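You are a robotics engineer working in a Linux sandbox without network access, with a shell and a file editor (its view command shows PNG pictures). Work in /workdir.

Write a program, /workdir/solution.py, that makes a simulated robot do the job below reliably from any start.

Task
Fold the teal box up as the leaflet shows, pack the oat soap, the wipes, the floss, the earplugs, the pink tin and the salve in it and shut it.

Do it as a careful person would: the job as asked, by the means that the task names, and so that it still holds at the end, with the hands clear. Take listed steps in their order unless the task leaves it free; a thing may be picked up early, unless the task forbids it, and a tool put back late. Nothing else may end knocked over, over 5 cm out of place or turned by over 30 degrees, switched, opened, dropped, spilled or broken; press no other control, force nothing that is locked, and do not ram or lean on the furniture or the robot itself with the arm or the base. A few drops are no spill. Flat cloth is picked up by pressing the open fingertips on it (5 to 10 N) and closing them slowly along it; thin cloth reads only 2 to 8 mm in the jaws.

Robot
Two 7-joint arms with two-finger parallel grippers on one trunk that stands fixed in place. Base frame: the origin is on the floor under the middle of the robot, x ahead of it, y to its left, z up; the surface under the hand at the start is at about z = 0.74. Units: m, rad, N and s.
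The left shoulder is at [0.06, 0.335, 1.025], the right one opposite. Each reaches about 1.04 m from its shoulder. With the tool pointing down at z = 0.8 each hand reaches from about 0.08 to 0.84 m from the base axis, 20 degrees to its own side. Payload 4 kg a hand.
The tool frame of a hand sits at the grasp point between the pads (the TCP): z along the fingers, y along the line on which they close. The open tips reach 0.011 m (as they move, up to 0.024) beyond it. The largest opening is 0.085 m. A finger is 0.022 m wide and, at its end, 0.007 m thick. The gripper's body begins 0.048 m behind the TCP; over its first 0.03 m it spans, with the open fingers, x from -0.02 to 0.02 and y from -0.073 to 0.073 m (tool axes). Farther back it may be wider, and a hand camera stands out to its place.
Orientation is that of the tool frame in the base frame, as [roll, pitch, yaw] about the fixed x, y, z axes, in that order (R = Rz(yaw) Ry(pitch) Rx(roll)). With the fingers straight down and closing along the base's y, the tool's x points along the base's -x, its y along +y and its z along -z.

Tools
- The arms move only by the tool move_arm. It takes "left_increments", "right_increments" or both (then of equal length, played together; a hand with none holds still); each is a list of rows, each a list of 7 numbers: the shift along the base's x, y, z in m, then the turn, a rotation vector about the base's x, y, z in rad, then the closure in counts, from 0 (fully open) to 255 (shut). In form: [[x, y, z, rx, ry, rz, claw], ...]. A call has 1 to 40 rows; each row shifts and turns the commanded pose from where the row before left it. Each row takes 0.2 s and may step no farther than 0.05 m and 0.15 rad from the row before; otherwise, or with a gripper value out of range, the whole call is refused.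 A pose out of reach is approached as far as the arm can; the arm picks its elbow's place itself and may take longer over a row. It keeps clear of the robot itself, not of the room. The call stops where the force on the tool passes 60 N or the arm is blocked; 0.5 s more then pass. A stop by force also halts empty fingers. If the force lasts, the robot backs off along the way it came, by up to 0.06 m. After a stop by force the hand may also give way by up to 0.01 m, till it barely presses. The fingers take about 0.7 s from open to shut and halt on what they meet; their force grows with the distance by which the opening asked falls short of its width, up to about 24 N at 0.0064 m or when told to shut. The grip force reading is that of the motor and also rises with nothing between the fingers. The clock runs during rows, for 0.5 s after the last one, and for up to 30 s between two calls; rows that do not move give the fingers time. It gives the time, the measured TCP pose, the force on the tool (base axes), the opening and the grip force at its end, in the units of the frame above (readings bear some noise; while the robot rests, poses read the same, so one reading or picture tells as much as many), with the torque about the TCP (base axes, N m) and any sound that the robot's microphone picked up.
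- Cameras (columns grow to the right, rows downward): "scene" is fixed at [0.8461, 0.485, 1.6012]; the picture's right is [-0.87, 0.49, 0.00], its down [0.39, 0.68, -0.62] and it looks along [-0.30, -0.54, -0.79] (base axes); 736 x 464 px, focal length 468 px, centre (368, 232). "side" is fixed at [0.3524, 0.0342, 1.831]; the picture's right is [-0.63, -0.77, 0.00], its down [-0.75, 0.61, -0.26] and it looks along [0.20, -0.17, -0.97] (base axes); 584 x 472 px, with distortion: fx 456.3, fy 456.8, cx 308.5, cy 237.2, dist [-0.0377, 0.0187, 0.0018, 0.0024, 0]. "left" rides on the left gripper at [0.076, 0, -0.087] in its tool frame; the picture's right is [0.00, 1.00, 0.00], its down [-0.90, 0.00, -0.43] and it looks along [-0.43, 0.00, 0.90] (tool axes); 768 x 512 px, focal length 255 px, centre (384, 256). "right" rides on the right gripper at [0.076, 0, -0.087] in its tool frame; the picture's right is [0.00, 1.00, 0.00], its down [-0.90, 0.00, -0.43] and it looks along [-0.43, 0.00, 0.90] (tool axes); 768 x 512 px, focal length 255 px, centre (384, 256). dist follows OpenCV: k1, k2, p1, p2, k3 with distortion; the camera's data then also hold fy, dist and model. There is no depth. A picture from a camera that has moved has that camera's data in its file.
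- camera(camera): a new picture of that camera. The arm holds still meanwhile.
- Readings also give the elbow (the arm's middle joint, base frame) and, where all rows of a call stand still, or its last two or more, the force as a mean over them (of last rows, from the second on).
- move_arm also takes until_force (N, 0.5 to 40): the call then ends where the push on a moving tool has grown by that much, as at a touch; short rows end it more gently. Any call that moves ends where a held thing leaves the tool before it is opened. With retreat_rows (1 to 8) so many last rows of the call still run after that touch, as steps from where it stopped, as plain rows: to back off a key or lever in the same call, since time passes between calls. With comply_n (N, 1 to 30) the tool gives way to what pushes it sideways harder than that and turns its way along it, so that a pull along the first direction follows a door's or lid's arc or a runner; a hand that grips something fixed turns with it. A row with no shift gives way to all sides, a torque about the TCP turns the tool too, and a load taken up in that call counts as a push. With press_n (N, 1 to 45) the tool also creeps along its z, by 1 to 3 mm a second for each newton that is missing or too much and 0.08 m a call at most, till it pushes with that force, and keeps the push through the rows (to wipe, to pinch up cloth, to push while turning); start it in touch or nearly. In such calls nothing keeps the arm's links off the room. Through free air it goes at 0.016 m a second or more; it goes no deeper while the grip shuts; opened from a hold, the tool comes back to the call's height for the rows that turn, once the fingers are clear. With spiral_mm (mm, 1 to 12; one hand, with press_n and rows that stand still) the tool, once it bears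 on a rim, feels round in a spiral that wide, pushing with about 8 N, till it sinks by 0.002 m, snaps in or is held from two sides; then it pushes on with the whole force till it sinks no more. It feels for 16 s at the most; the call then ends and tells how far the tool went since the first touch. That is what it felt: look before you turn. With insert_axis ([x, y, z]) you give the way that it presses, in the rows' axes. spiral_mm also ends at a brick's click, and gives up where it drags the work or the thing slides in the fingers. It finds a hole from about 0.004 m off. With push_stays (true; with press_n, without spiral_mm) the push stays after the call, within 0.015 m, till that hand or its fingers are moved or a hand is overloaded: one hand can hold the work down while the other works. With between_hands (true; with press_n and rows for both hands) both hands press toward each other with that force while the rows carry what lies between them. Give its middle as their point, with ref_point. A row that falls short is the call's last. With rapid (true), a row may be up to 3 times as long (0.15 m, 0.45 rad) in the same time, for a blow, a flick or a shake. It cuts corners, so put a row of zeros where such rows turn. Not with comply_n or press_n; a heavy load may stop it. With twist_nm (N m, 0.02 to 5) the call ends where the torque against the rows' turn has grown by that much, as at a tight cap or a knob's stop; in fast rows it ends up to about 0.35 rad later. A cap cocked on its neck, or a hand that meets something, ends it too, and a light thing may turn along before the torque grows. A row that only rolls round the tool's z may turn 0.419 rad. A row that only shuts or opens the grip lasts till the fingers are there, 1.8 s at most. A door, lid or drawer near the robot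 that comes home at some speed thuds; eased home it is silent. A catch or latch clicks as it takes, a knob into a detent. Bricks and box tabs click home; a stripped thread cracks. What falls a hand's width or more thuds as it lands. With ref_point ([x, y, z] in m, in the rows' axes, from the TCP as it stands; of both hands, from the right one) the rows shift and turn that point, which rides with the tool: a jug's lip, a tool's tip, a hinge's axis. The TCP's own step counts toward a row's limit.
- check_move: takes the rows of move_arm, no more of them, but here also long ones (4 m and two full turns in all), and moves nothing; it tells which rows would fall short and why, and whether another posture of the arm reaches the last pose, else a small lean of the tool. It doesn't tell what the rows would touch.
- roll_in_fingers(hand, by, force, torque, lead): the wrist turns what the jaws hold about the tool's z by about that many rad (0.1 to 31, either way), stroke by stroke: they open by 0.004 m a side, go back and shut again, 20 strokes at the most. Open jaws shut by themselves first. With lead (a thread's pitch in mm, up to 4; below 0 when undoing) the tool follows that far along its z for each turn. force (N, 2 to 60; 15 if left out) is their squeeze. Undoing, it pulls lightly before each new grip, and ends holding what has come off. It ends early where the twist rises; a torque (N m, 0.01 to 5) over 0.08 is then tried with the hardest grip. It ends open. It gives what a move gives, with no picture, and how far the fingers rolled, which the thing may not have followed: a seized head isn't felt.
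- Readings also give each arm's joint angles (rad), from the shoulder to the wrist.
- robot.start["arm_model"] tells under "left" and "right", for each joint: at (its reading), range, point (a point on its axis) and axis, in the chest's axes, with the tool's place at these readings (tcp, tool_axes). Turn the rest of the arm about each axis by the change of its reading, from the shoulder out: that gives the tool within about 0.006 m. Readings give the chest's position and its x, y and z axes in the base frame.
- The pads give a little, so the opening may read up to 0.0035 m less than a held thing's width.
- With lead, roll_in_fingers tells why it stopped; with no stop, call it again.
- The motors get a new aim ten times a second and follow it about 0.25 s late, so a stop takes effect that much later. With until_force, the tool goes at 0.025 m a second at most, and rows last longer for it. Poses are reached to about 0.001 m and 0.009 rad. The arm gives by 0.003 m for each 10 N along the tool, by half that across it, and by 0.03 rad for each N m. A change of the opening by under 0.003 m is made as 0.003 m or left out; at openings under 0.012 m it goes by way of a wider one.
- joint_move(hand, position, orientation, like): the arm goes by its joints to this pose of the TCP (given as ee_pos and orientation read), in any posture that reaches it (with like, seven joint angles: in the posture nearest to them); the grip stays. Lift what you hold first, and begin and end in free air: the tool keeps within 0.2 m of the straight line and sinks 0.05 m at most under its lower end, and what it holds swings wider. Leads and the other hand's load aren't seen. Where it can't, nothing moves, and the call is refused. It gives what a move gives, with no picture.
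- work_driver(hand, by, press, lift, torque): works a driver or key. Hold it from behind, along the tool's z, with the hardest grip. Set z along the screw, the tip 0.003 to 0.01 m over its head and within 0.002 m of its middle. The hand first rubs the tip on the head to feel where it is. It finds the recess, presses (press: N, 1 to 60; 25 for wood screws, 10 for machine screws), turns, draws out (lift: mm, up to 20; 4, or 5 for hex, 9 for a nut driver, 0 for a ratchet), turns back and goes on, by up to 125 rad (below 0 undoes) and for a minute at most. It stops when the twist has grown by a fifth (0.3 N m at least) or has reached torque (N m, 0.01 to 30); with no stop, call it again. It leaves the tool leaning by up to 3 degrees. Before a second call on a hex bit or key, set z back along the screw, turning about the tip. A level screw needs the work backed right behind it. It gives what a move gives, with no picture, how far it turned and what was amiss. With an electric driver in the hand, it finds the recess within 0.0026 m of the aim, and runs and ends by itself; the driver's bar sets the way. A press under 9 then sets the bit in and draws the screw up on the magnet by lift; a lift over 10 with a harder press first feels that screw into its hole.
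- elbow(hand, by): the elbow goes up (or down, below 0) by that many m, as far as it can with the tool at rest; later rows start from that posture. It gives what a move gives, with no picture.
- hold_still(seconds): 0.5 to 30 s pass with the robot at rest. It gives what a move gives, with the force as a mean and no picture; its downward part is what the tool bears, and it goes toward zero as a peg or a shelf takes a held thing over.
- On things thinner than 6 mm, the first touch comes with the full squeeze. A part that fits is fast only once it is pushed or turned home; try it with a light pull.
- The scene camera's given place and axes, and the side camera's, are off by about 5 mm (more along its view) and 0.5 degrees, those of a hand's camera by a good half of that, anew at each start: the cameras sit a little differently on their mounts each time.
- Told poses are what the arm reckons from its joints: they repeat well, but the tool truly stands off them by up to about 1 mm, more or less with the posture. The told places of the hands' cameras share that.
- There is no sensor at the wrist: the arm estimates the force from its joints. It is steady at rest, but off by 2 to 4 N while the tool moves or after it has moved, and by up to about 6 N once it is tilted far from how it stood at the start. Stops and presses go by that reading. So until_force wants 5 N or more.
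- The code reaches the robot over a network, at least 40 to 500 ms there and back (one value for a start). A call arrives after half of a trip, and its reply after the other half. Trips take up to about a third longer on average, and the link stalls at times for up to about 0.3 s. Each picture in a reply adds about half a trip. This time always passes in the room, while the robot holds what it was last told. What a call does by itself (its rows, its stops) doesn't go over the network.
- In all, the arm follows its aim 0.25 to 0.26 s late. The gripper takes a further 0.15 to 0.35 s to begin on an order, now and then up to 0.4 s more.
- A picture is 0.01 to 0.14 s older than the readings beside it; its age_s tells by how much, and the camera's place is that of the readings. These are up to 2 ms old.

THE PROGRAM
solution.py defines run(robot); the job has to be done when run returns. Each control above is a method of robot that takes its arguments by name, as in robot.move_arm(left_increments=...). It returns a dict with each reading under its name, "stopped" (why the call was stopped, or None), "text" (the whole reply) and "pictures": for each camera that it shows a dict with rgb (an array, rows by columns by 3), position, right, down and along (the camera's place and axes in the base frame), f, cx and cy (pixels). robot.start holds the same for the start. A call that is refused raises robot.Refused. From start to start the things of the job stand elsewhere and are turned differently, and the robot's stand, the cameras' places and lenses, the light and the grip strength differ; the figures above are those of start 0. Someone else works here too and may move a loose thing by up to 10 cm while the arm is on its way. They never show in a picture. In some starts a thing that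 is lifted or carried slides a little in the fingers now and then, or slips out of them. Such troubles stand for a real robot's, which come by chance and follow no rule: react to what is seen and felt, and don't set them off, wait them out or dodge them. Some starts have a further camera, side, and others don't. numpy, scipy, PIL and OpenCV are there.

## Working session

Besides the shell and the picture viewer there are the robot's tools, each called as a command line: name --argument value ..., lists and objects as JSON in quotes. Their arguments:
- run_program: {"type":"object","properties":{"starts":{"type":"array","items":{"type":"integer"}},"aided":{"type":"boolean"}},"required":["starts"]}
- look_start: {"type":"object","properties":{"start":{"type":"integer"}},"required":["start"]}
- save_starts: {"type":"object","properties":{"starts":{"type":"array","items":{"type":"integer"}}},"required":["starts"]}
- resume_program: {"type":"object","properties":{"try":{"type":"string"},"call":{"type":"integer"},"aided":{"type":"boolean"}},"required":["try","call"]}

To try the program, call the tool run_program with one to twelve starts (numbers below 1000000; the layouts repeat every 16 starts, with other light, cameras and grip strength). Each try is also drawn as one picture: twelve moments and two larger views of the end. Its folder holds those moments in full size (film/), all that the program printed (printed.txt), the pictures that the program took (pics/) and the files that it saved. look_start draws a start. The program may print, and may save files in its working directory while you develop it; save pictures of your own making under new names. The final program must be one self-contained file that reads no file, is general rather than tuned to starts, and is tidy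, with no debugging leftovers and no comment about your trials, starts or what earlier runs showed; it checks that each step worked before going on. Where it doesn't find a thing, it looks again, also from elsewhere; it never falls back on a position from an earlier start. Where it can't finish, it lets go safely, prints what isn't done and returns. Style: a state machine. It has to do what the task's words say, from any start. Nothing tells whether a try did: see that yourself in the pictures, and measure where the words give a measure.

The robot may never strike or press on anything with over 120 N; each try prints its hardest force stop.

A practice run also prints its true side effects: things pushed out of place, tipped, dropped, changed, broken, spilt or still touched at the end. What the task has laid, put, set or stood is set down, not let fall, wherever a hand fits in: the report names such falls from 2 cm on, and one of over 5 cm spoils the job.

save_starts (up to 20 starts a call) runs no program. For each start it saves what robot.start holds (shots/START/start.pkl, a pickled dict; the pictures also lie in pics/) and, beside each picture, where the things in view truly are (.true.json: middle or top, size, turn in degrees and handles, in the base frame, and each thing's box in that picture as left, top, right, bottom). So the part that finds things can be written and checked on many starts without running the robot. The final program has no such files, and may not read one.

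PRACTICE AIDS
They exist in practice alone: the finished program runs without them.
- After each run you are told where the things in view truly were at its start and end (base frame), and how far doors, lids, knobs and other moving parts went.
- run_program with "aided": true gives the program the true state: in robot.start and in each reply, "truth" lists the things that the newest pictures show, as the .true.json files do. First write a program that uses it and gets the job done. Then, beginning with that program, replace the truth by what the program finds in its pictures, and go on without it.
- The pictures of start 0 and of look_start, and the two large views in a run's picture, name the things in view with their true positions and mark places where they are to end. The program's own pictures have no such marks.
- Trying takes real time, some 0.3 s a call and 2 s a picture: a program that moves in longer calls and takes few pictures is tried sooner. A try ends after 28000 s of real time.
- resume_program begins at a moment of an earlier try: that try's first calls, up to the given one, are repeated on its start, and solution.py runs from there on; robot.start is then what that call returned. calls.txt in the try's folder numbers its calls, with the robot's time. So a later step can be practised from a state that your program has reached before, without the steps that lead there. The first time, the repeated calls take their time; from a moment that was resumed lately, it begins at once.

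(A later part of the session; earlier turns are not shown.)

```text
truly, at the start (base frame, m): teal box middle [0.478, -0.006, 0.741], turned 22.0 degrees; oat soap middle [0.326, 0.403, 0.75], turned 115.0 degrees; teal box inside top [0.478, -0.004, 0.743], turned 22.0 degrees; wipes middle [0.525, 0.462, 0.749], turned 96.0 degrees; floss middle [0.493, 0.351, 0.748], turned -109.0 degrees; earplugs middle [0.527, -0.397, 0.75], turned -104.0 degrees; pink tin middle [0.572, -0.275, 0.749], turned -78.0 degrees; salve middle [0.38, -0.274, 0.749], turned 119.0 degrees; teal box right lid wing middle [0.501, 0.224, 0.741], turned to 0.0 degrees (shut 90.0, open 0.0); teal box inner wall middle [0.539, -0.157, 0.741], turned to -0.0 degrees (shut 90.0, open 0.0); teal box wall top middle [0.528, -0.13, 0.741], turned to -0.0 degrees (shut 90.0, open 0.0); teal box front wall middle [0.517, -0.102, 0.741], turned to -0.0 degrees (shut 90.0, open 0.0); teal box left front ear middle [0.407, -0.145, 0.741], turned to -0.0 degrees (shut 90.0, open 0.0); teal box right back ear middle [0.549, 0.133, 0.741], turned to 0.0 degrees (shut 90.0, open 0.0); teal box lid middle [0.403, 0.181, 0.741], turned to 0.0 degrees (shut 90.0, open 0.0); teal box lid flap middle [0.368, 0.267, 0.741], turned to 0.0 degrees (shut 90.0, open 0.0)
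truly, at the end (base frame, m): teal box middle [0.505, -0.075, 0.741], turned 4.0 degrees; oat soap middle [0.464, -0.101, 0.753], turned -174.0 degrees; teal box inside top [0.505, -0.073, 0.743], turned 4.0 degrees; wipes middle [0.504, -0.043, 0.752], turned -175.0 degrees; floss middle [0.451, -0.048, 0.751], turned -176.0 degrees; earplugs middle [0.516, -0.095, 0.753], turned -176.0 degrees; pink tin middle [0.558, -0.034, 0.752], turned -79.0 degrees; salve middle [0.564, -0.09, 0.752], turned 119.0 degrees; teal box wall top middle [0.51, -0.148, 0.794], turned to 91.4 degrees (shut 90.0, open 0.0); teal box front wall middle [0.51, -0.152, 0.768], turned to 89.5 degrees (shut 90.0, open 0.0); teal box left front ear middle [0.447, -0.152, 0.768], turned to 89.6 degrees (shut 90.0, open 0.0); teal box inner wall middle [0.509, -0.145, 0.768], turned to 88.3 degrees (shut 90.0, open 0.0); teal box lid flap middle [0.509, -0.14, 0.77], turned to 85.7 degrees (shut 90.0, open 0.0); teal box right front ear middle [0.572, -0.144, 0.768], turned to 89.6 degrees (shut 90.0, open 0.0); teal box back wall middle [0.5, 0.003, 0.768], turned to 87.7 degrees (shut 90.0, open 0.0); teal box left back ear middle [0.438, -0.005, 0.768], turned to 89.5 degrees (shut 90.0, open 0.0)
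truly, parts that move: teal box right lid wing turns from 90 (shut) to 0 (open) degrees: 0 at the start, 0 to 172 on the way, 88.4 at the end; teal box inner wall turns from 90 (shut) to 0 (open) degrees: -0 at the start, -0 to 139.5 on the way, 88.3 at the end; teal box wall top turns from 90 (shut) to 0 (open) degrees: -0 at the start, -0.1 to 94.6 on the way, 91.4 at the end; teal box front wall turns from 90 (shut) to 0 (open) degrees: -0 at the start, -0.1 to 90.7 on the way, 89.5 at the end; teal box left front ear turns from 90 (shut) to 0 (open) degrees: -0 at the start, -32.9 to 169.1 on the way, 89.6 at the end; teal box right back ear turns from 90 (shut) to 0 (open) degrees: 0 at the start, -27.6 to 172 on the way, 89.5 at the end; teal box lid turns from 90 (shut) to 0 (open) degrees: 0 at the start, -0.2 to 93.5 on the way, 93.5 at the end; teal box lid flap turns from 90 (shut) to 0 (open) degrees: 0 at the start, 0 to 100.5 on the way, 85.7 at the end
The box is folded, packed and shut.

start 210: the program ran to its end; ended at 861 s after 373 calls; force stops 0; side effects: none; picture: runs/062_start210/film.png
truly, at the start (base frame, m): teal box middle [0.486, -0.002, 0.741], turned 146.0 degrees; oat soap middle [0.574, 0.315, 0.75], turned -86.0 degrees; teal box inside top [0.485, -0.003, 0.743], turned 146.0 degrees; wipes middle [0.473, 0.256, 0.749], turned -157.0 degrees; floss middle [0.583, 0.234, 0.748], turned -76.0 degrees; earplugs middle [0.59, -0.229, 0.75], turned 125.0 degrees; pink tin middle [0.675, -0.444, 0.749], turned -91.0 degrees; salve middle [0.52, -0.37, 0.749], turned 19.0 degrees; teal box right front ear middle [0.445, 0.149, 0.741], turned to -0.0 degrees (shut 90.0, open 0.0); teal box inner wall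 middle [0.576, 0.134, 0.741], turned to -0.0 degrees (shut 90.0, open 0.0); teal box wall top middle [0.56, 0.109, 0.741], turned to -0.0 degrees (shut 90.0, open 0.0); teal box front wall middle [0.543, 0.084, 0.741], turned to -0.0 degrees (shut 90.0, open 0.0); teal box left lid wing middle [0.463, -0.232, 0.741], turned to 0.0 degrees (shut 90.0, open 0.0); teal box left back ear middle [0.528, -0.153, 0.741], turned to 0.0 degrees (shut 90.0, open 0.0); teal box right side middle [0.388, 0.063, 0.741], turned to 0.0 degrees (shut 90.0, open 0.0); teal box lid middle [0.375, -0.17, 0.741], turned to -0.0 degrees (shut 90.0, open 0.0)
truly, at the end (base frame, m): teal box middle [0.514, 0.084, 0.741], turned 179.0 degrees; oat soap middle [0.469, 0.111, 0.753], turned -3.0 degrees; teal box inside top [0.514, 0.083, 0.743], turned 179.0 degrees; wipes middle [0.514, 0.052, 0.752], turned 179.0 degrees; floss middle [0.462, 0.057, 0.751], turned -1.0 degrees; earplugs middle [0.527, 0.106, 0.753], turned 179.0 degrees; pink tin middle [0.566, 0.046, 0.752], turned -90.0 degrees; salve middle [0.573, 0.103, 0.752], turned 20.0 degrees; teal box wall top middle [0.515, 0.158, 0.794], turned to 91.1 degrees (shut 90.0, open 0.0); teal box front wall middle [0.515, 0.161, 0.768], turned to 89.5 degrees (shut 90.0, open 0.0); teal box right front ear middle [0.454, 0.159, 0.767], turned to 89.6 degrees (shut 90.0, open 0.0); teal box inner wall middle [0.515, 0.154, 0.768], turned to 88.2 degrees (shut 90.0, open 0.0); teal box lid flap middle [0.515, 0.15, 0.769], turned to 86.2 degrees (shut 90.0, open 0.0); teal box left front ear middle [0.577, 0.157, 0.767], turned to 89.6 degrees (shut 90.0, open 0.0); teal box lid middle [0.514, 0.077, 0.793], turned to 93.5 degrees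 (shut 90.0, open 0.0); teal box back wall middle [0.513, 0.007, 0.768], turned to 87.7 degrees (shut 90.0, open 0.0)
truly, parts that move: teal box right front ear turns from 90 (shut) to 0 (open) degrees: -0 at the start, -31 to 172 on the way, 89.6 at the end; teal box inner wall turns from 90 (shut) to 0 (open) degrees: -0 at the start, -0 to 140 on the way, 88.2 at the end; teal box wall top turns from 90 (shut) to 0 (open) degrees: -0 at the start, -0.1 to 93.3 on the way, 91.1 at the end; teal box front wall turns from 90 (shut) to 0 (open) degrees: -0 at the start, -0.1 to 90.7 on the way, 89.5 at the end; teal box left lid wing turns from 90 (shut) to 0 (open) degrees: 0 at the start, 0 to 172 on the way, 90.7 at the end; teal box left back ear turns from 90 (shut) to 0 (open) degrees: 0 at the start, -31.3 to 172 on the way, 89.5 at the end; teal box right side turns from 90 (shut) to 0 (open) degrees: 0 at the start, 0 to 149 on the way, 91.3 at the end; teal box lid turns from 90 (shut) to 0 (open) degrees: -0 at the start, -0.2 to 93.5 on the way, 93.5 at the end
Failed to pack the things: cannot see the oat soap in the same place as before
The box is folded, packed and shut.

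start 211: the program ran to its end; ended at 733 s after 365 calls; force stops 0; side effects: none; picture: runs/062_start211/film.png
truly, at the start (base frame, m): teal box middle [0.599, 0.133, 0.741], turned -172.0 degrees; oat soap middle [0.43, 0.324, 0.75], turned 9.0 degrees; teal box inside top [0.6, 0.132, 0.743], turned -172.0 degrees; wipes middle [0.717, 0.384, 0.749], turned -82.0 degrees; floss middle [0.644, 0.492, 0.748], turned -78.0 degrees; earplugs middle [0.654, -0.25, 0.75], turned -1.0 degrees; pink tin middle [0.545, -0.394, 0.749], turned -15.0 degrees; salve middle [0.544, -0.284, 0.749], turned -142.0 degrees; teal box right lid wing middle [0.52, -0.084, 0.741], turned to 0.0 degrees (shut 90.0, open 0.0); teal box right front ear middle [0.469, 0.219, 0.741], turned to -0.0 degrees (shut 90.0, open 0.0); teal box lid flap middle [0.639, -0.159, 0.741], turned to 0.0 degrees (shut 90.0, open 0.0); teal box wall top middle [0.582, 0.265, 0.741], turned to -0.0 degrees (shut 90.0, open 0.0); teal box inner wall middle [0.578, 0.295, 0.741], turned to -0.0 degrees (shut 90.0, open 0.0); teal box front wall middle [0.586, 0.236, 0.741], turned to -0.0 degrees (shut 90.0, open 0.0); teal box lid middle [0.626, -0.066, 0.741], turned to 0.0 degrees (shut 90.0, open 0.0); teal box right side middle [0.482, 0.118, 0.741], turned to -0.0 degrees (shut 90.0, open 0.0)
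truly, at the end (base frame, m): teal box middle [0.534, 0.086, 0.741], turned -179.0 degrees; oat soap middle [0.49, 0.11, 0.753], turned -1.0 degrees; teal box inside top [0.534, 0.084, 0.743], turned -179.0 degrees; wipes middle [0.537, 0.054, 0.752], turned 1.0 degrees; floss middle [0.483, 0.056, 0.751], turned 1.0 degrees; earplugs middle [0.546, 0.108, 0.753], turned 1.0 degrees; pink tin middle [0.59, 0.05, 0.752], turned -12.0 degrees; salve middle [0.593, 0.108, 0.752], turned -141.0 degrees; teal box wall top middle [0.533, 0.159, 0.794], turned to 91.2 degrees (shut 90.0, open 0.0); teal box front wall middle [0.533, 0.163, 0.768], turned to 89.5 degrees (shut 90.0, open 0.0); teal box right front ear middle [0.472, 0.159, 0.767], turned to 89.6 degrees (shut 90.0, open 0.0); teal box inner wall middle [0.533, 0.156, 0.768], turned to 88.2 degrees (shut 90.0, open 0.0); teal box lid flap middle [0.533, 0.151, 0.769], turned to 86.1 degrees (shut 90.0, open 0.0); teal box left front ear middle [0.595, 0.16, 0.767], turned to 89.6 degrees (shut 90.0, open 0.0); teal box back wall middle [0.535, 0.008, 0.768], turned to 87.7 degrees (shut 90.0, open 0.0); teal box right back ear middle [0.473, 0.012, 0.767], turned to 89.5 degrees (shut 90.0, open 0.0)
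truly, parts that move: teal box right lid wing turns from 90 (shut) to 0 (open) degrees: 0 at the start, 0 to 172 on the way, 89.4 at the end; teal box right front ear turns from 90 (shut) to 0 (open) degrees: -0 at the start, -33.2 to 171.7 on the way, 89.6 at the end; teal box lid flap turns from 90 (shut) to 0 (open) degrees: 0 at the start, 0 to 104.6 on the way, 86.1 at the end; teal box wall top turns from 90 (shut) to 0 (open) degrees: -0 at the start, -0.2 to 93.3 on the way, 91.2 at the end; teal box inner wall turns from 90 (shut) to 0 (open) degrees: -0 at the start, -0 to 139.7 on the way, 88.2 at the end; teal box front wall turns from 90 (shut) to 0 (open) degrees: -0 at the start, -0.1 to 90.7 on the way, 89.5 at the end; teal box lid turns from 90 (shut) to 0 (open) degrees: 0 at the start, -0.2 to 93.6 on the way, 93.6 at the end; teal box right side turns from 90 (shut) to 0 (open) degrees: -0 at the start, -0 to 149.6 on the way, 91.2 at the end
Failed to pack the things: a hand did not get where it was sent: stopped in row 8 (left hand): the held thing left the tool; the commanded pose is now the measured one
Failed to pack the things: cannot see the floss in the same place as before
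The box is folded, packed and shut.
```

```bash
cd /workdir; ls runs/062_start203; cat runs/062_start203/printed.txt
```

```text
calls.txt
film
film.png
pics
printed.txt
solution.py
Failed to raise the back wall: the back wall does not stay up
Failed to raise the back wall: the back wall does not stay up
Failed to raise the back wall: the back wall does not stay up
Failed to raise the back wall: the back wall does not stay up
Gave up trying to raise the back wall. Not done: raise the back wall; pack the oat soap; pack the wipes; pack the floss; pack the earplugs; pack the pink tin; pack the salve; shut the lid.
```

```bash
cd /workdir; cat src/f_fold.py
```

```text
# ---------------------------------------------------------------- folding

HOLDING_FORCE = 38
LID_PARTS = ("wings", "lid flap")


@dataclass(frozen=True)
class Crease:
    """A point of a crease, the direction in which its flap lies when flat, and the flap's length."""
    x: float
    y: float
    out_x: int
    out_y: int
    length: float

    def finger(self, out, up):
        """The shut fingers, with their narrow side this far out from the crease and their tips this far up."""
        out += FINGER_HALF_WIDTH
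        return Grip(self.x + self.out_x * out, self.y + self.out_y * out, up, 180 if self.out_x else 270)

    def way(self, angle):
        """The direction from the crease to the flap's edge."""
        return np.array([self.out_x * cos(angle), self.out_y * cos(angle), sin(angle)])

    def on_edge(self, angle, squeeze, lift):
        grip = self.finger(self.length * cos(angle), self.length * sin(angle))
        return grip.pushing(*(lift * self.way(angle + 90) - squeeze * self.way(angle)))

    def behind(self, angle, radius):
        """The fingertips against the flap's outer face."""
        out, up = radius * cos(angle) + CARD / 2 * sin(angle), radius * sin(angle) + CARD / 2 * (1 - cos(angle))
        return self.finger(out, up)


def on_inner_wall(wall, rim, inner, along, off):
    """y and z of a point off the inner wall's outer face, given the angles of the three creases that carry it."""
    lengths = np.array([WALL_HEIGHT, RIM_WIDTH, along, off])
    angles = np.cumsum([wall, rim, inner, -90])
    return np.array([FRONT_Y - lengths @ cos(angles), CARD / 2 + lengths @ sin(angles)])


def on_lid(wall, lid, along):
    """y and z of a point on the lid's outer face, given the angles of the two creases that carry it."""
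    lengths = np.array([WALL_HEIGHT, along, CARD / 2])
    angles = np.cumsum([wall, lid, -90])
    return np.array([BACK_Y + lengths @ cos(angles), CARD / 2 + lengths @ sin(angles)])


def on_flap(wall, lid, flap, along):
    """y and z of a point on the lid flap's outer face, given the angles of the three creases that carry it."""
    lengths = np.array([WALL_HEIGHT, FLAP_Y - LID_Y, along, CARD / 2])
    angles = np.cumsum([wall, lid, flap, -90])
    return np.array([BACK_Y + lengths @ cos(angles), CARD / 2 + lengths @ sin(angles)])


def corner_at(y, z, lean):
    """The shut fingers, leaning along y, with the upper corner of their tips at this place."""
    return Grip(0, y + np.sign(lean) * FINGER_HALF_WIDTH * cos(lean),
                max(z - 2 * FINGER_HALF_WIDTH * abs(sin(lean)), 0.002), 270, lean_y=lean)


def outer_finger_at(y, z, lean, gap):
    """The jaws open along y and leaning toward the front, with the tip of the finger on the lid's side here."""
    return Grip(0, y - gap / 2 * cos(lean), z - gap / 2 * sin(lean) - (gap / 2 + FINGER_THICKNESS) * abs(sin(lean)),
                lean_y=-lean, gap=gap)


class Folder(Box):
    """Folds the blank up and shuts the box. Creases spring back, so each flap is bent well past where it is to stay."""

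    def hold(self, hand, y, spin=180, lean=30):
        """Presses the card on the table at its middle line, leaning away from the other hand."""
        grip = Grip(0, y, CARD, spin, lean_y=self.side_of(hand) * lean)
        self.go(hand, *self.over(hand, grip), grip.moved(z=0.003))
        self.go(hand, grip, grip.pushing(z=-6), grip.pushing(z=-HOLDING_FORCE), step=0.002)
        if self.force(hand)[2] < HOLDING_FORCE / 2:
            raise Trouble("the holding hand does not bear on the card")

    def look_again(self, hand, before):
        """Makes sure, from a hand's lookout, that the box did not move while the other hand came to hold it."""
        view = self.arms.view(hand)
        if np.sum(view.teal > cv2.dilate(before.teal, np.ones((7, 7)))) > 0.012 * before.teal.sum():
            raise Trouble("the box has moved")
        return view

    def slide(self, goal, near_edge, back_view):
        """Slides the blank over the table, with the hands pressing on it as far apart as the table bears it."""
        touching = {}
        for hand, places in ((self.front, (-0.16, -0.1, -0.03)), (self.back, (0.29, 0.24, 0.19))):
            borne = [y for y in places if self.frame.to_base([0, y, 0])[0] > near_edge + 0.04]
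            touching[hand] = grip = Grip(0, (borne or places[-1:])[0], CARD)
            self.go(hand, *self.over(hand, grip), grip.moved(z=0.004))
            if hand == self.front:
                self.look_again(self.back, back_view)
        pressing = {hand: [grip.pushing(z=-12)] for hand, grip in touching.items()}
        self.move({hand: [grip, grip.pushing(z=-6), *pressing[hand]] for hand, grip in touching.items()}, step=0.002)
        for self.pose in np.linspace(self.pose, goal, 5)[1:]:
            self.move(pressing, step=0.012)
        self.move({hand: [grip, grip.moved(z=0.01)] for hand, grip in touching.items()})

    def fold_pair(self, hand, view, fold, x, y, half=0.004):
        """Folds a flap on each half of the blank, till no card is to be seen round (x, y) and (-x, y)."""
        for _ in range(3):
            left_to_do = [sign for sign in (1, -1) if self.covered(view, sign * x, y, half)]
            if not left_to_do:
                return
            for sign in left_to_do:
                fold(hand, sign)
            self.stand_by(hand)
            view = self.arms.view(hand)
        raise Trouble("a flap does not stay up")

    def raise_flap(self, hand, crease, angle, first_squeeze=16):
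        """Lifts a flat flap by pressing on its cut edge and carrying that round the crease. True if it was felt."""
        holder = self.other(hand)
        holding = self.grip(holder)
        for extra in (0, 3, 6):
            squeeze = 16 + extra
            bracing = holding.pushing(crease.out_x * squeeze / 2, crease.out_y * squeeze / 2, -HOLDING_FORCE)
            beside = crease.finger(crease.length + 0.007, 0)
            landing = [beside.moved(z=height) for height in (0.012, 0.006, 0.003, 0.001)]
            self.go(hand, *self.over(hand, beside), *landing, beside.pushing(z=-5))
            start = [crease.on_edge(0, 0, -4), crease.on_edge(0, first_squeeze + extra, -3),
                     crease.on_edge(5, first_squeeze + extra, 3)]
            arc = [crease.on_edge(a, squeeze, 3) for a in (10, 15, 20, 26, 33, 40)]
            self.move({hand: start + arc, holder: [holding, bracing]})
            carried = self.force(hand) @ crease.way(40) > 6
            if carried:
                self.go(hand, *[crease.on_edge(a, squeeze - 3, 3) for a in np.linspace(48, angle, int(angle / 12))])
            off = crease.finger((crease.length + 0.008) * cos(angle), (crease.length + 0.008) * sin(angle))
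            self.move({hand: [off, crease.finger(crease.length + 0.015, off.z + 0.005)], holder: [holding]})
            if carried:
                return True
        return False

    def fold_over(self, hand, crease, angle, force):
        """Raises a flap, gets under it, presses it over to an angle and lets it spring back."""
        self.raise_flap(hand, crease, 65)
        length, radius = crease.length, crease.length - 0.012
        under = [crease.behind(a, length).moved(z=-0.012) for a in (28, 35, 45, 55, 65, 75, 90)]
        across = [crease.behind(a, radius).pushing(*3 * crease.way(a + 90)) for a in (100, 115, 130)]
        self.go(hand, crease.finger(length + 0.012, 0.008), *under, *across)
        self.go(hand, crease.behind(angle, radius).pushing(*force * crease.way(angle + 90)), step=0.005)
        back = [crease.behind(a, radius + 0.004) for a in np.arange(angle - 18, 60, -20)]
        self.go(hand, *back, crease.finger(0.035, 0.035))

    def fold_side(self, hand, sign):
        self.fold_over(hand, Crease(sign * SIDE_X, -0.04, sign, 0, WALL_HEIGHT), 155, 23)

    def fold_wing(self, hand, sign):
        self.fold_over(hand, Crease(sign * WING_X, 0.235, sign, 0, WING_LENGTH), 176, 6)

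    def fold_ear(self, hand, x_sign):
        """Sweeps an ear round its crease with the fingertips, low down so that the side wall keeps its slope."""
        y_sign = self.side_of(hand)

        def sweep(turn):
            x = SIDE_X + 0.006 - 0.044 * sin(turn) + (FINGER_HALF_WIDTH + CARD / 2) * cos(turn)
            y = EAR_Y + 0.044 * cos(turn) + (FINGER_THICKNESS + CARD / 2) * sin(turn)
            return Grip(x_sign * x, y_sign * y, 0.022, lean_y=y_sign * 25)

        outside = sweep(0).but(x=x_sign * 0.155, y=y_sign * 0.11)
        self.go(hand, *self.over(hand, outside), outside, outside)
        self.go(hand, *[sweep(turn) for turn in np.linspace(0, 176, 14)])
        self.go(hand, *[sweep(turn) for turn in np.linspace(176, 55, 5)], sweep(55).but(z=0.10))

    def held_view(self, hand, y, parts):
        """Finds the box, has the other hand hold it at y, and gives this hand's view of it."""
        before = self.locate(parts)[hand]
        self.hold(self.other(hand), y)
        return self.look_again(hand, before)

    def fold_sides(self):
        view = self.held_view(self.front, 0.02, ("front wall", *LID_PARTS))
        self.begun = True
        self.fold_pair(self.front, view, self.fold_side, 0.14, 0.0)

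    def fold_ears(self):
        for hand in (self.back, self.front):
            view = self.held_view(hand, -0.02 * self.side_of(hand), ("front wall", *LID_PARTS))
            self.fold_pair(hand, view, self.fold_ear, 0.12, 0.1 * self.side_of(hand), (0.018, 0.01))

    def raise_front_wall(self):
        """Sets the creases of the inner wall and of the front wall, which then stand half open."""
        hand = self.front
        crease = Crease(0, FRONT_Y - WALL_HEIGHT - RIM_WIDTH, 0, -1, INNER_HEIGHT)
        if not self.raise_flap(hand, crease, 100, first_squeeze=9):
            raise Trouble("the inner wall slips off the fingers")

        def holding(wall, along=0.032, gap=0.0):
            inner = np.interp(wall, (0, 86), (44, 15))
            y, z = on_inner_wall(wall, 3, inner, along, 0)
            lean = wall + 3 + inner - 90
            return Grip(0, y, z - (gap / 2 + FINGER_THICKNESS) * abs(sin(lean)), lean_y=lean, gap=gap)

        outside = holding(0, 0.075, 0.026)
        self.go(hand, *self.over(hand, outside), outside, holding(0, gap=0.026))
        self.go(hand, holding(0))
        if self.arms.opening(hand) < CARD / 3:
            raise Trouble("the inner wall is not in the jaws")
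        self.go(hand, *[holding(wall) for wall in (*np.linspace(0, 86, 13), 75, 64, 53, 42)])
        self.go(hand, holding(42, gap=0.03))
        self.go(hand, holding(42, 0.07, 0.03))

    def stand_sides_upright(self):
        """Pushes both sides up, then levers them upright by pressing on the back ears, and keeps them so."""
        for sign in (1, -1):
            crease = Crease(sign * SIDE_X, -0.04, sign, 0, WALL_HEIGHT)
            outside = crease.finger(0.03, 0.035)
            self.go(self.front, *self.over(self.front, outside, 0.11), outside, crease.finger(0, 0.035))
            self.go(self.front, outside, step=0.005)
        self.go(self.front, *self.over(self.front, Grip(0, -0.16, 0.11), 0.11))
        above = Grip(0, 0.078, 0.062, 270, gap=MAX_GAP)
        self.go(self.back, *self.over(self.back, above), above)
        for gap, z, force in ((MAX_GAP, 0.055, 0), (0.078, 0.05, 0), (0.07, 0.0455, 0), (0.07, 0.0455, 13)):
            self.go(self.back, above.but(gap=gap, z=z, push_z=-force), step=0.003)

    def roll_inner_wall(self):
        """Carries the inner wall over the ears with one finger, the other going down outside the front wall."""
        def carrying(wall, rim, inner, gap, lean):
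            y, z = on_inner_wall(wall, rim, inner, 0.034, 0.0035)
            grip = outer_finger_at(y - 0.002 * cos(lean), z - 0.002 * sin(lean), lean, gap)
            return grip.but(x=-0.025, lean_x=-8)

        rising = ((45, 3, 42, 0, 25), (60, 6, 50, 0, 15), (75, 9, 60, 0, 5), (85, 12, 68, 0.02, 0),
                  (88, 15, 80, 0.04, 0))
        rolling = ((88, 20, 92, 0.045, 0), (88, 30, 100, 0.042, 0), (90, 30, 115, 0.036, 0))
        outside = carrying(*rising[0]).moved(y=-0.025)
        self.go(self.front, outside, outside)
        self.go(self.front, *[carrying(*stage) for stage in rising], step=0.01)
        self.go(self.front, *[carrying(*stage) for stage in rolling], step=0.005)
        self.go(self.front, Grip(-0.025, -0.066, 0.016, lean_x=-8, gap=0.028), step=0.005)

    def lock_inner_wall(self):
        """Pinches the doubled wall and draws it down while the other hand presses its rim, till the tabs click."""
        front, back = self.front, self.back
        pinch = Grip(-0.025, -0.0715, 0.013, lean_x=-8)
        drawn = pinch.but(y=RIM_Y, z=0.011)
        rim = Grip(0.06, RIM_Y, RIM_Z, 270, lean_x=15)
        clicks = self.arms.clicks
        self.go(front, pinch, pinch, pinch, step=0.005)
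        self.go(front, drawn.pushing(z=-18), drawn.pushing(z=-18), step=0.002)
        on_ears = self.grip(back).pushing()
        self.go(back, on_ears, on_ears.but(gap=0.078))
        self.go(back, on_ears.but(gap=0.078, z=0.085), rim.but(y=0.0, z=0.085), rim.but(z=0.085), rim.but(z=0.068))
        self.go(back, rim.but(z=0.058, push_z=-8), step=0.003)
        for _ in range(3):
            self.go(back, rim.pushing(z=-25), rim.pushing(z=-45), step=0.003)
            self.go(front, drawn.pushing(z=-35), step=0.002)
            self.go(front, drawn)
            self.go(front, drawn.but(gap=0.03), drawn.but(gap=0.03))
            if self.arms.clicks > clicks:
                break
            self.go(back, rim.pushing(z=-30), step=0.003)
            self.go(front, pinch.but(gap=0.03), pinch, pinch, pinch)
        self.go(front, drawn.but(gap=0.03))
        self.go(back, rim.moved(z=0.004), rim.but(z=0.10), rim.but(y=0.06, z=0.12))
        self.go(front, drawn.but(gap=0.03, z=0.10))

    def fold_front_wall(self):
        view = self.held_view(self.front, 0.02, LID_PARTS)
        if self.covered(view, 0, -0.183):  # the inner wall still lies flat
            self.raise_front_wall()
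        self.stand_sides_upright()
        self.roll_inner_wall()
        self.lock_inner_wall()
        if self.covered(self.locate(LID_PARTS)[self.front], 0, -0.09):
            raise Trouble("the front wall's tabs do not hold")

    def fold_lid_flaps(self):
        try:
            view = self.held_view(self.back, 0.18, LID_PARTS)
        except Lost:
            self.locate_walls(self.front)
            self.hold(self.front, 0.18)
            view = self.arms.view(self.back)
        self.fold_pair(self.back, view, self.fold_wing, 0.124, 0.215)
        if not self.raise_flap(self.back, Crease(0, FLAP_Y, 0, 1, FLAP_LENGTH), 100):
            raise Trouble("the lid's flap slips off the fingers")

    def raise_back_wall(self):
        """Sets the back wall's crease by pushing on the lid's flap. The lid then leans back, off the table."""
        def pushing(wall):
            return corner_at(*on_flap(wall, min(wall / 2, 11), 56, 0.018), np.interp(wall, (20, 70), (30, 15)))

        self.stand_by(self.back)
        self.locate_walls(self.front)
        self.hold(self.front, 0.01, spin=270, lean=20)
        outside = pushing(0).moved(y=0.03)
        self.go(self.back, *self.over(self.back, outside, LOOKING_HEIGHT), outside.moved(z=0.03), outside)
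        self.go(self.back, *[pushing(wall) for wall in (0, 3, 6, 10, 15, 20, 26, 33, 40, 48, 56, 64, 72, 80, 86, 92)])
        self.go(self.back, *[pushing(wall) for wall in (75, 60, 45, 35)], pushing(35).moved(y=0.04))
        self.stand_by(*HANDS)
        if not self.covered(self.locate_walls(self.front), 0, 0.385):  # a raised lid hides the table far behind it
            raise Trouble("the back wall does not stay up")

    def draw(self, goal):
        """Takes the open box by its front wall and slides it to a pose."""
        hand, wall = self.front, Grip(0, RIM_Y, RIM_Z - 0.02, gap=0.035)
        self.step_aside(self.back)
        self.locate_walls(hand)
        self.go(hand, *self.over(hand, wall), wall)
        self.go(hand, wall.but(gap=0))
        if self.arms.opening(hand) < CARD:
            raise Trouble("the front wall is not in the jaws")
        self.pose = goal
        self.go(hand, wall.but(gap=0), step=0.015)
        self.go(hand, wall)
        self.locate_walls(hand)

    def lower_lid(self):
        """Pushes the back wall up and the lid nearly down, while the front hand holds the box by its rim."""
        def pushing(wall, lid):
            along = np.interp(wall + lid, (45, 105, 140, 155), (0.072, 0.080, 0.081, 0.078))
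            return corner_at(*on_lid(wall, lid, along), np.interp(wall + lid, (45, 105), (58, 38)))

        rim = corner_at(RIM_Y - 0.005 + 0.006 * cos(40), RIM_Z + 0.006 * sin(40), -40)
        self.go(self.front, *self.over(self.front, rim.moved(y=-0.005)), rim.moved(y=-0.005, z=0.006))
        self.go(self.front, rim, rim.pushing(0, 7, -24), step=0.004)
        outside = pushing(38, 5).moved(y=0.02, z=-0.01)
        self.go(self.back, *self.over(self.back, outside.moved(y=0.11), LOOKING_HEIGHT),
                outside.moved(y=0.11, z=0.05), outside.moved(y=0.08), outside)
        self.go(self.back, *[pushing(*a) for a in ((38, 5), (48, 8), (58, 11), (68, 13), (78, 15), (88, 17))])
        self.go(self.back, *[pushing(90, lid) for lid in (24, 31, 38, 45, 52, 59, 65)])
        self.go(self.front, rim, rim.moved(y=-0.004), rim.moved(y=-0.01), step=0.002)

    def tuck_flap(self):
        """Bends the lid's flap between the open jaws, tucks it in behind the front wall and presses the lid home."""
        front, back = self.front, self.back

        def astride(lid, flap):
            on_top, outside = on_lid(90, lid, FLAP_Y - LID_Y - 0.024), on_flap(90, lid, flap, 0.024)
            lean = np.degrees(np.arctan2(*(on_top - outside)[::-1]))
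            return outer_finger_at(*on_top, lean, np.linalg.norm(on_top - outside))

        def on_top(lid, lean):
            return outer_finger_at(*on_lid(90, lid, FLAP_Y - LID_Y - 0.024), lean, 0.03)

        first = astride(65, 51)
        self.go(front, self.grip(front).moved(y=-0.04, z=0.02), Grip(0, -0.14, 0.13, lean_y=-15, gap=first.gap),
                first.moved(z=0.025), first)
        self.go(front, astride(67, 53), step=0.01)
        stop, pushing = corner_at(BACK_Y + CARD / 2, 0.046, 15), self.grip(back)
        self.go(back, pushing.moved(y=0.01, z=0.015), pushing.but(y=0.11, z=0.09), stop.moved(y=0.025, z=0.02),
                stop.moved(y=0.02), stop)
        bending = ((66, 64), (65, 75), (64, 86), (64, 96), (64, 105), (65, 112))
        self.move({front: [astride(*a) for a in bending], back: [stop.pushing(y=-n) for n in (1, 2, 3, 4)]}, step=0.01)
        self.go(front, astride(69, 112), astride(74, 110), astride(79, 102), step=0.005)
        self.move({front: [on_top(79, 20), on_top(80, 8), on_top(82, -3)], back: [stop]}, step=0.005)
        shut = on_top(90, -3)
        self.go(front, shut, shut.pushing(z=-8), step=0.004)
        if self.arms.lag(front)[2] > 0.005:
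            raise Trouble("the lid does not go home")
        self.move({front: [shut, shut.but(z=0.12)], back: [stop.moved(y=0.02), stop.moved(y=0.03, z=0.1)]})

    def shut(self):
        self.stand_by(self.back)
        self.locate_walls(self.front)
        self.lower_lid()
        self.tuck_flap()
        self.stand_by(*HANDS)
        for hand in HANDS:  # over a shut lid, each hand sees the table beyond the box
            if self.covered(self.arms.view(hand), 0, -0.165 * self.side_of(hand)):
                raise Trouble("the lid does not stay shut")
```

```bash
cd /workdir; cat runs/062_start203/calls.txt | cut -c1-200 | tail -120; ls runs/062_start203/pics | tail -30; ls runs/062_start203/film
```

```text
154 299.6 s move_arm
155 300.9 s move_arm
156 302.1 s move_arm
157 303.5 s move_arm
158 304.2 s move_arm
159 306.6 s move_arm
160 308.0 s move_arm
161 312.5 s move_arm
162 312.6 s camera
163 312.7 s camera
164 314.0 s move_arm
165 314.0 s camera
166 314.2 s camera
167 317.9 s move_arm
168 319.6 s move_arm
169 319.7 s camera
170 323.1 s move_arm
171 325.7 s move_arm
172 327.3 s move_arm
173 328.6 s move_arm
174 331.6 s move_arm
175 333.4 s move_arm
176 335.1 s move_arm
177 339.3 s move_arm
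178 341.9 s move_arm
179 343.5 s move_arm
180 345.4 s move_arm
181 348.4 s move_arm
182 350.1 s move_arm
183 351.9 s move_arm
184 354.7 s move_arm
185 354.8 s camera
186 359.6 s move_arm
187 362.2 s move_arm
188 364.4 s move_arm
189 365.7 s move_arm
190 370.1 s move_arm
191 373.6 s move_arm
192 373.6 s camera
193 378.3 s move_arm
194 380.1 s move_arm
195 385.6 s move_arm
196 389.4 s move_arm
197 391.8 s move_arm
198 398.1 s move_arm
199 400.8 s move_arm
200 400.9 s camera
201 402.5 s move_arm
202 403.3 s move_arm
203 404.1 s move_arm
204 404.9 s move_arm
205 406.9 s move_arm
206 407.0 s camera
207 407.1 s camera
208 408.9 s move_arm
209 408.9 s camera
210 409.1 s camera
211 418.3 s move_arm
212 421.2 s move_arm
213 421.3 s camera
214 426.7 s move_arm
215 428.5 s move_arm
216 433.9 s move_arm
217 437.6 s move_arm
218 440.8 s move_arm
219 446.4 s move_arm
220 449.1 s move_arm
221 449.1 s camera
222 450.7 s move_arm
223 451.5 s move_arm
224 453.0 s move_arm
225 453.8 s move_arm
226 455.7 s move_arm
227 455.8 s camera
228 455.9 s camera
229 457.8 s move_arm
230 457.9 s camera
231 458.0 s camera
232 466.8 s move_arm
233 468.9 s move_arm
234 469.0 s camera
235 473.7 s move_arm
236 475.4 s move_arm
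237 481.2 s move_arm
238 485.7 s move_arm
239 488.8 s move_arm
240 494.5 s move_arm
241 496.5 s move_arm
242 496.5 s camera
243 497.4 s move_arm
244 498.2 s move_arm
245 499.0 s move_arm
246 499.8 s move_arm
247 501.7 s move_arm
248 501.8 s camera
249 501.9 s camera
250 503.9 s move_arm
251 503.9 s camera
252 504.1 s camera
253 513.2 s move_arm
254 515.3 s move_arm
255 515.4 s camera
256 520.1 s move_arm
257 521.8 s move_arm
258 527.4 s move_arm
259 531.3 s move_arm
260 534.5 s move_arm
261 540.8 s move_arm
262 543.5 s move_arm
263 543.6 s camera
264 545.2 s move_arm
265 546.0 s move_arm
266 546.7 s move_arm
267 547.5 s move_arm
268 550.0 s move_arm
269 550.1 s camera
270 550.2 s camera
271 552.6 s move_arm
272 552.7 s camera
273 552.8 s camera
266_right.json
266_right.png
268_left.json
268_left.png
269_right.json
269_right.png
272_left.json
272_left.png
281_left.json
281_left.png
288_left.json
288_left.png
289_right.json
289_right.png
291_left.json
291_left.png
292_right.json
292_right.png
295_left.json
295_left.png
304_left.json
304_left.png
310_left.json
310_left.png
311_right.json
311_right.png
313_left.json
313_left.png
314_right.json
314_right.png
00_0s.png
01_41s.png
02_68s.png
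03_88s.png
04_114s.png
05_146s.png
06_188s.png
07_238s.png
08_303s.png
09_360s.png
10_451s.png
11_553s.png
```

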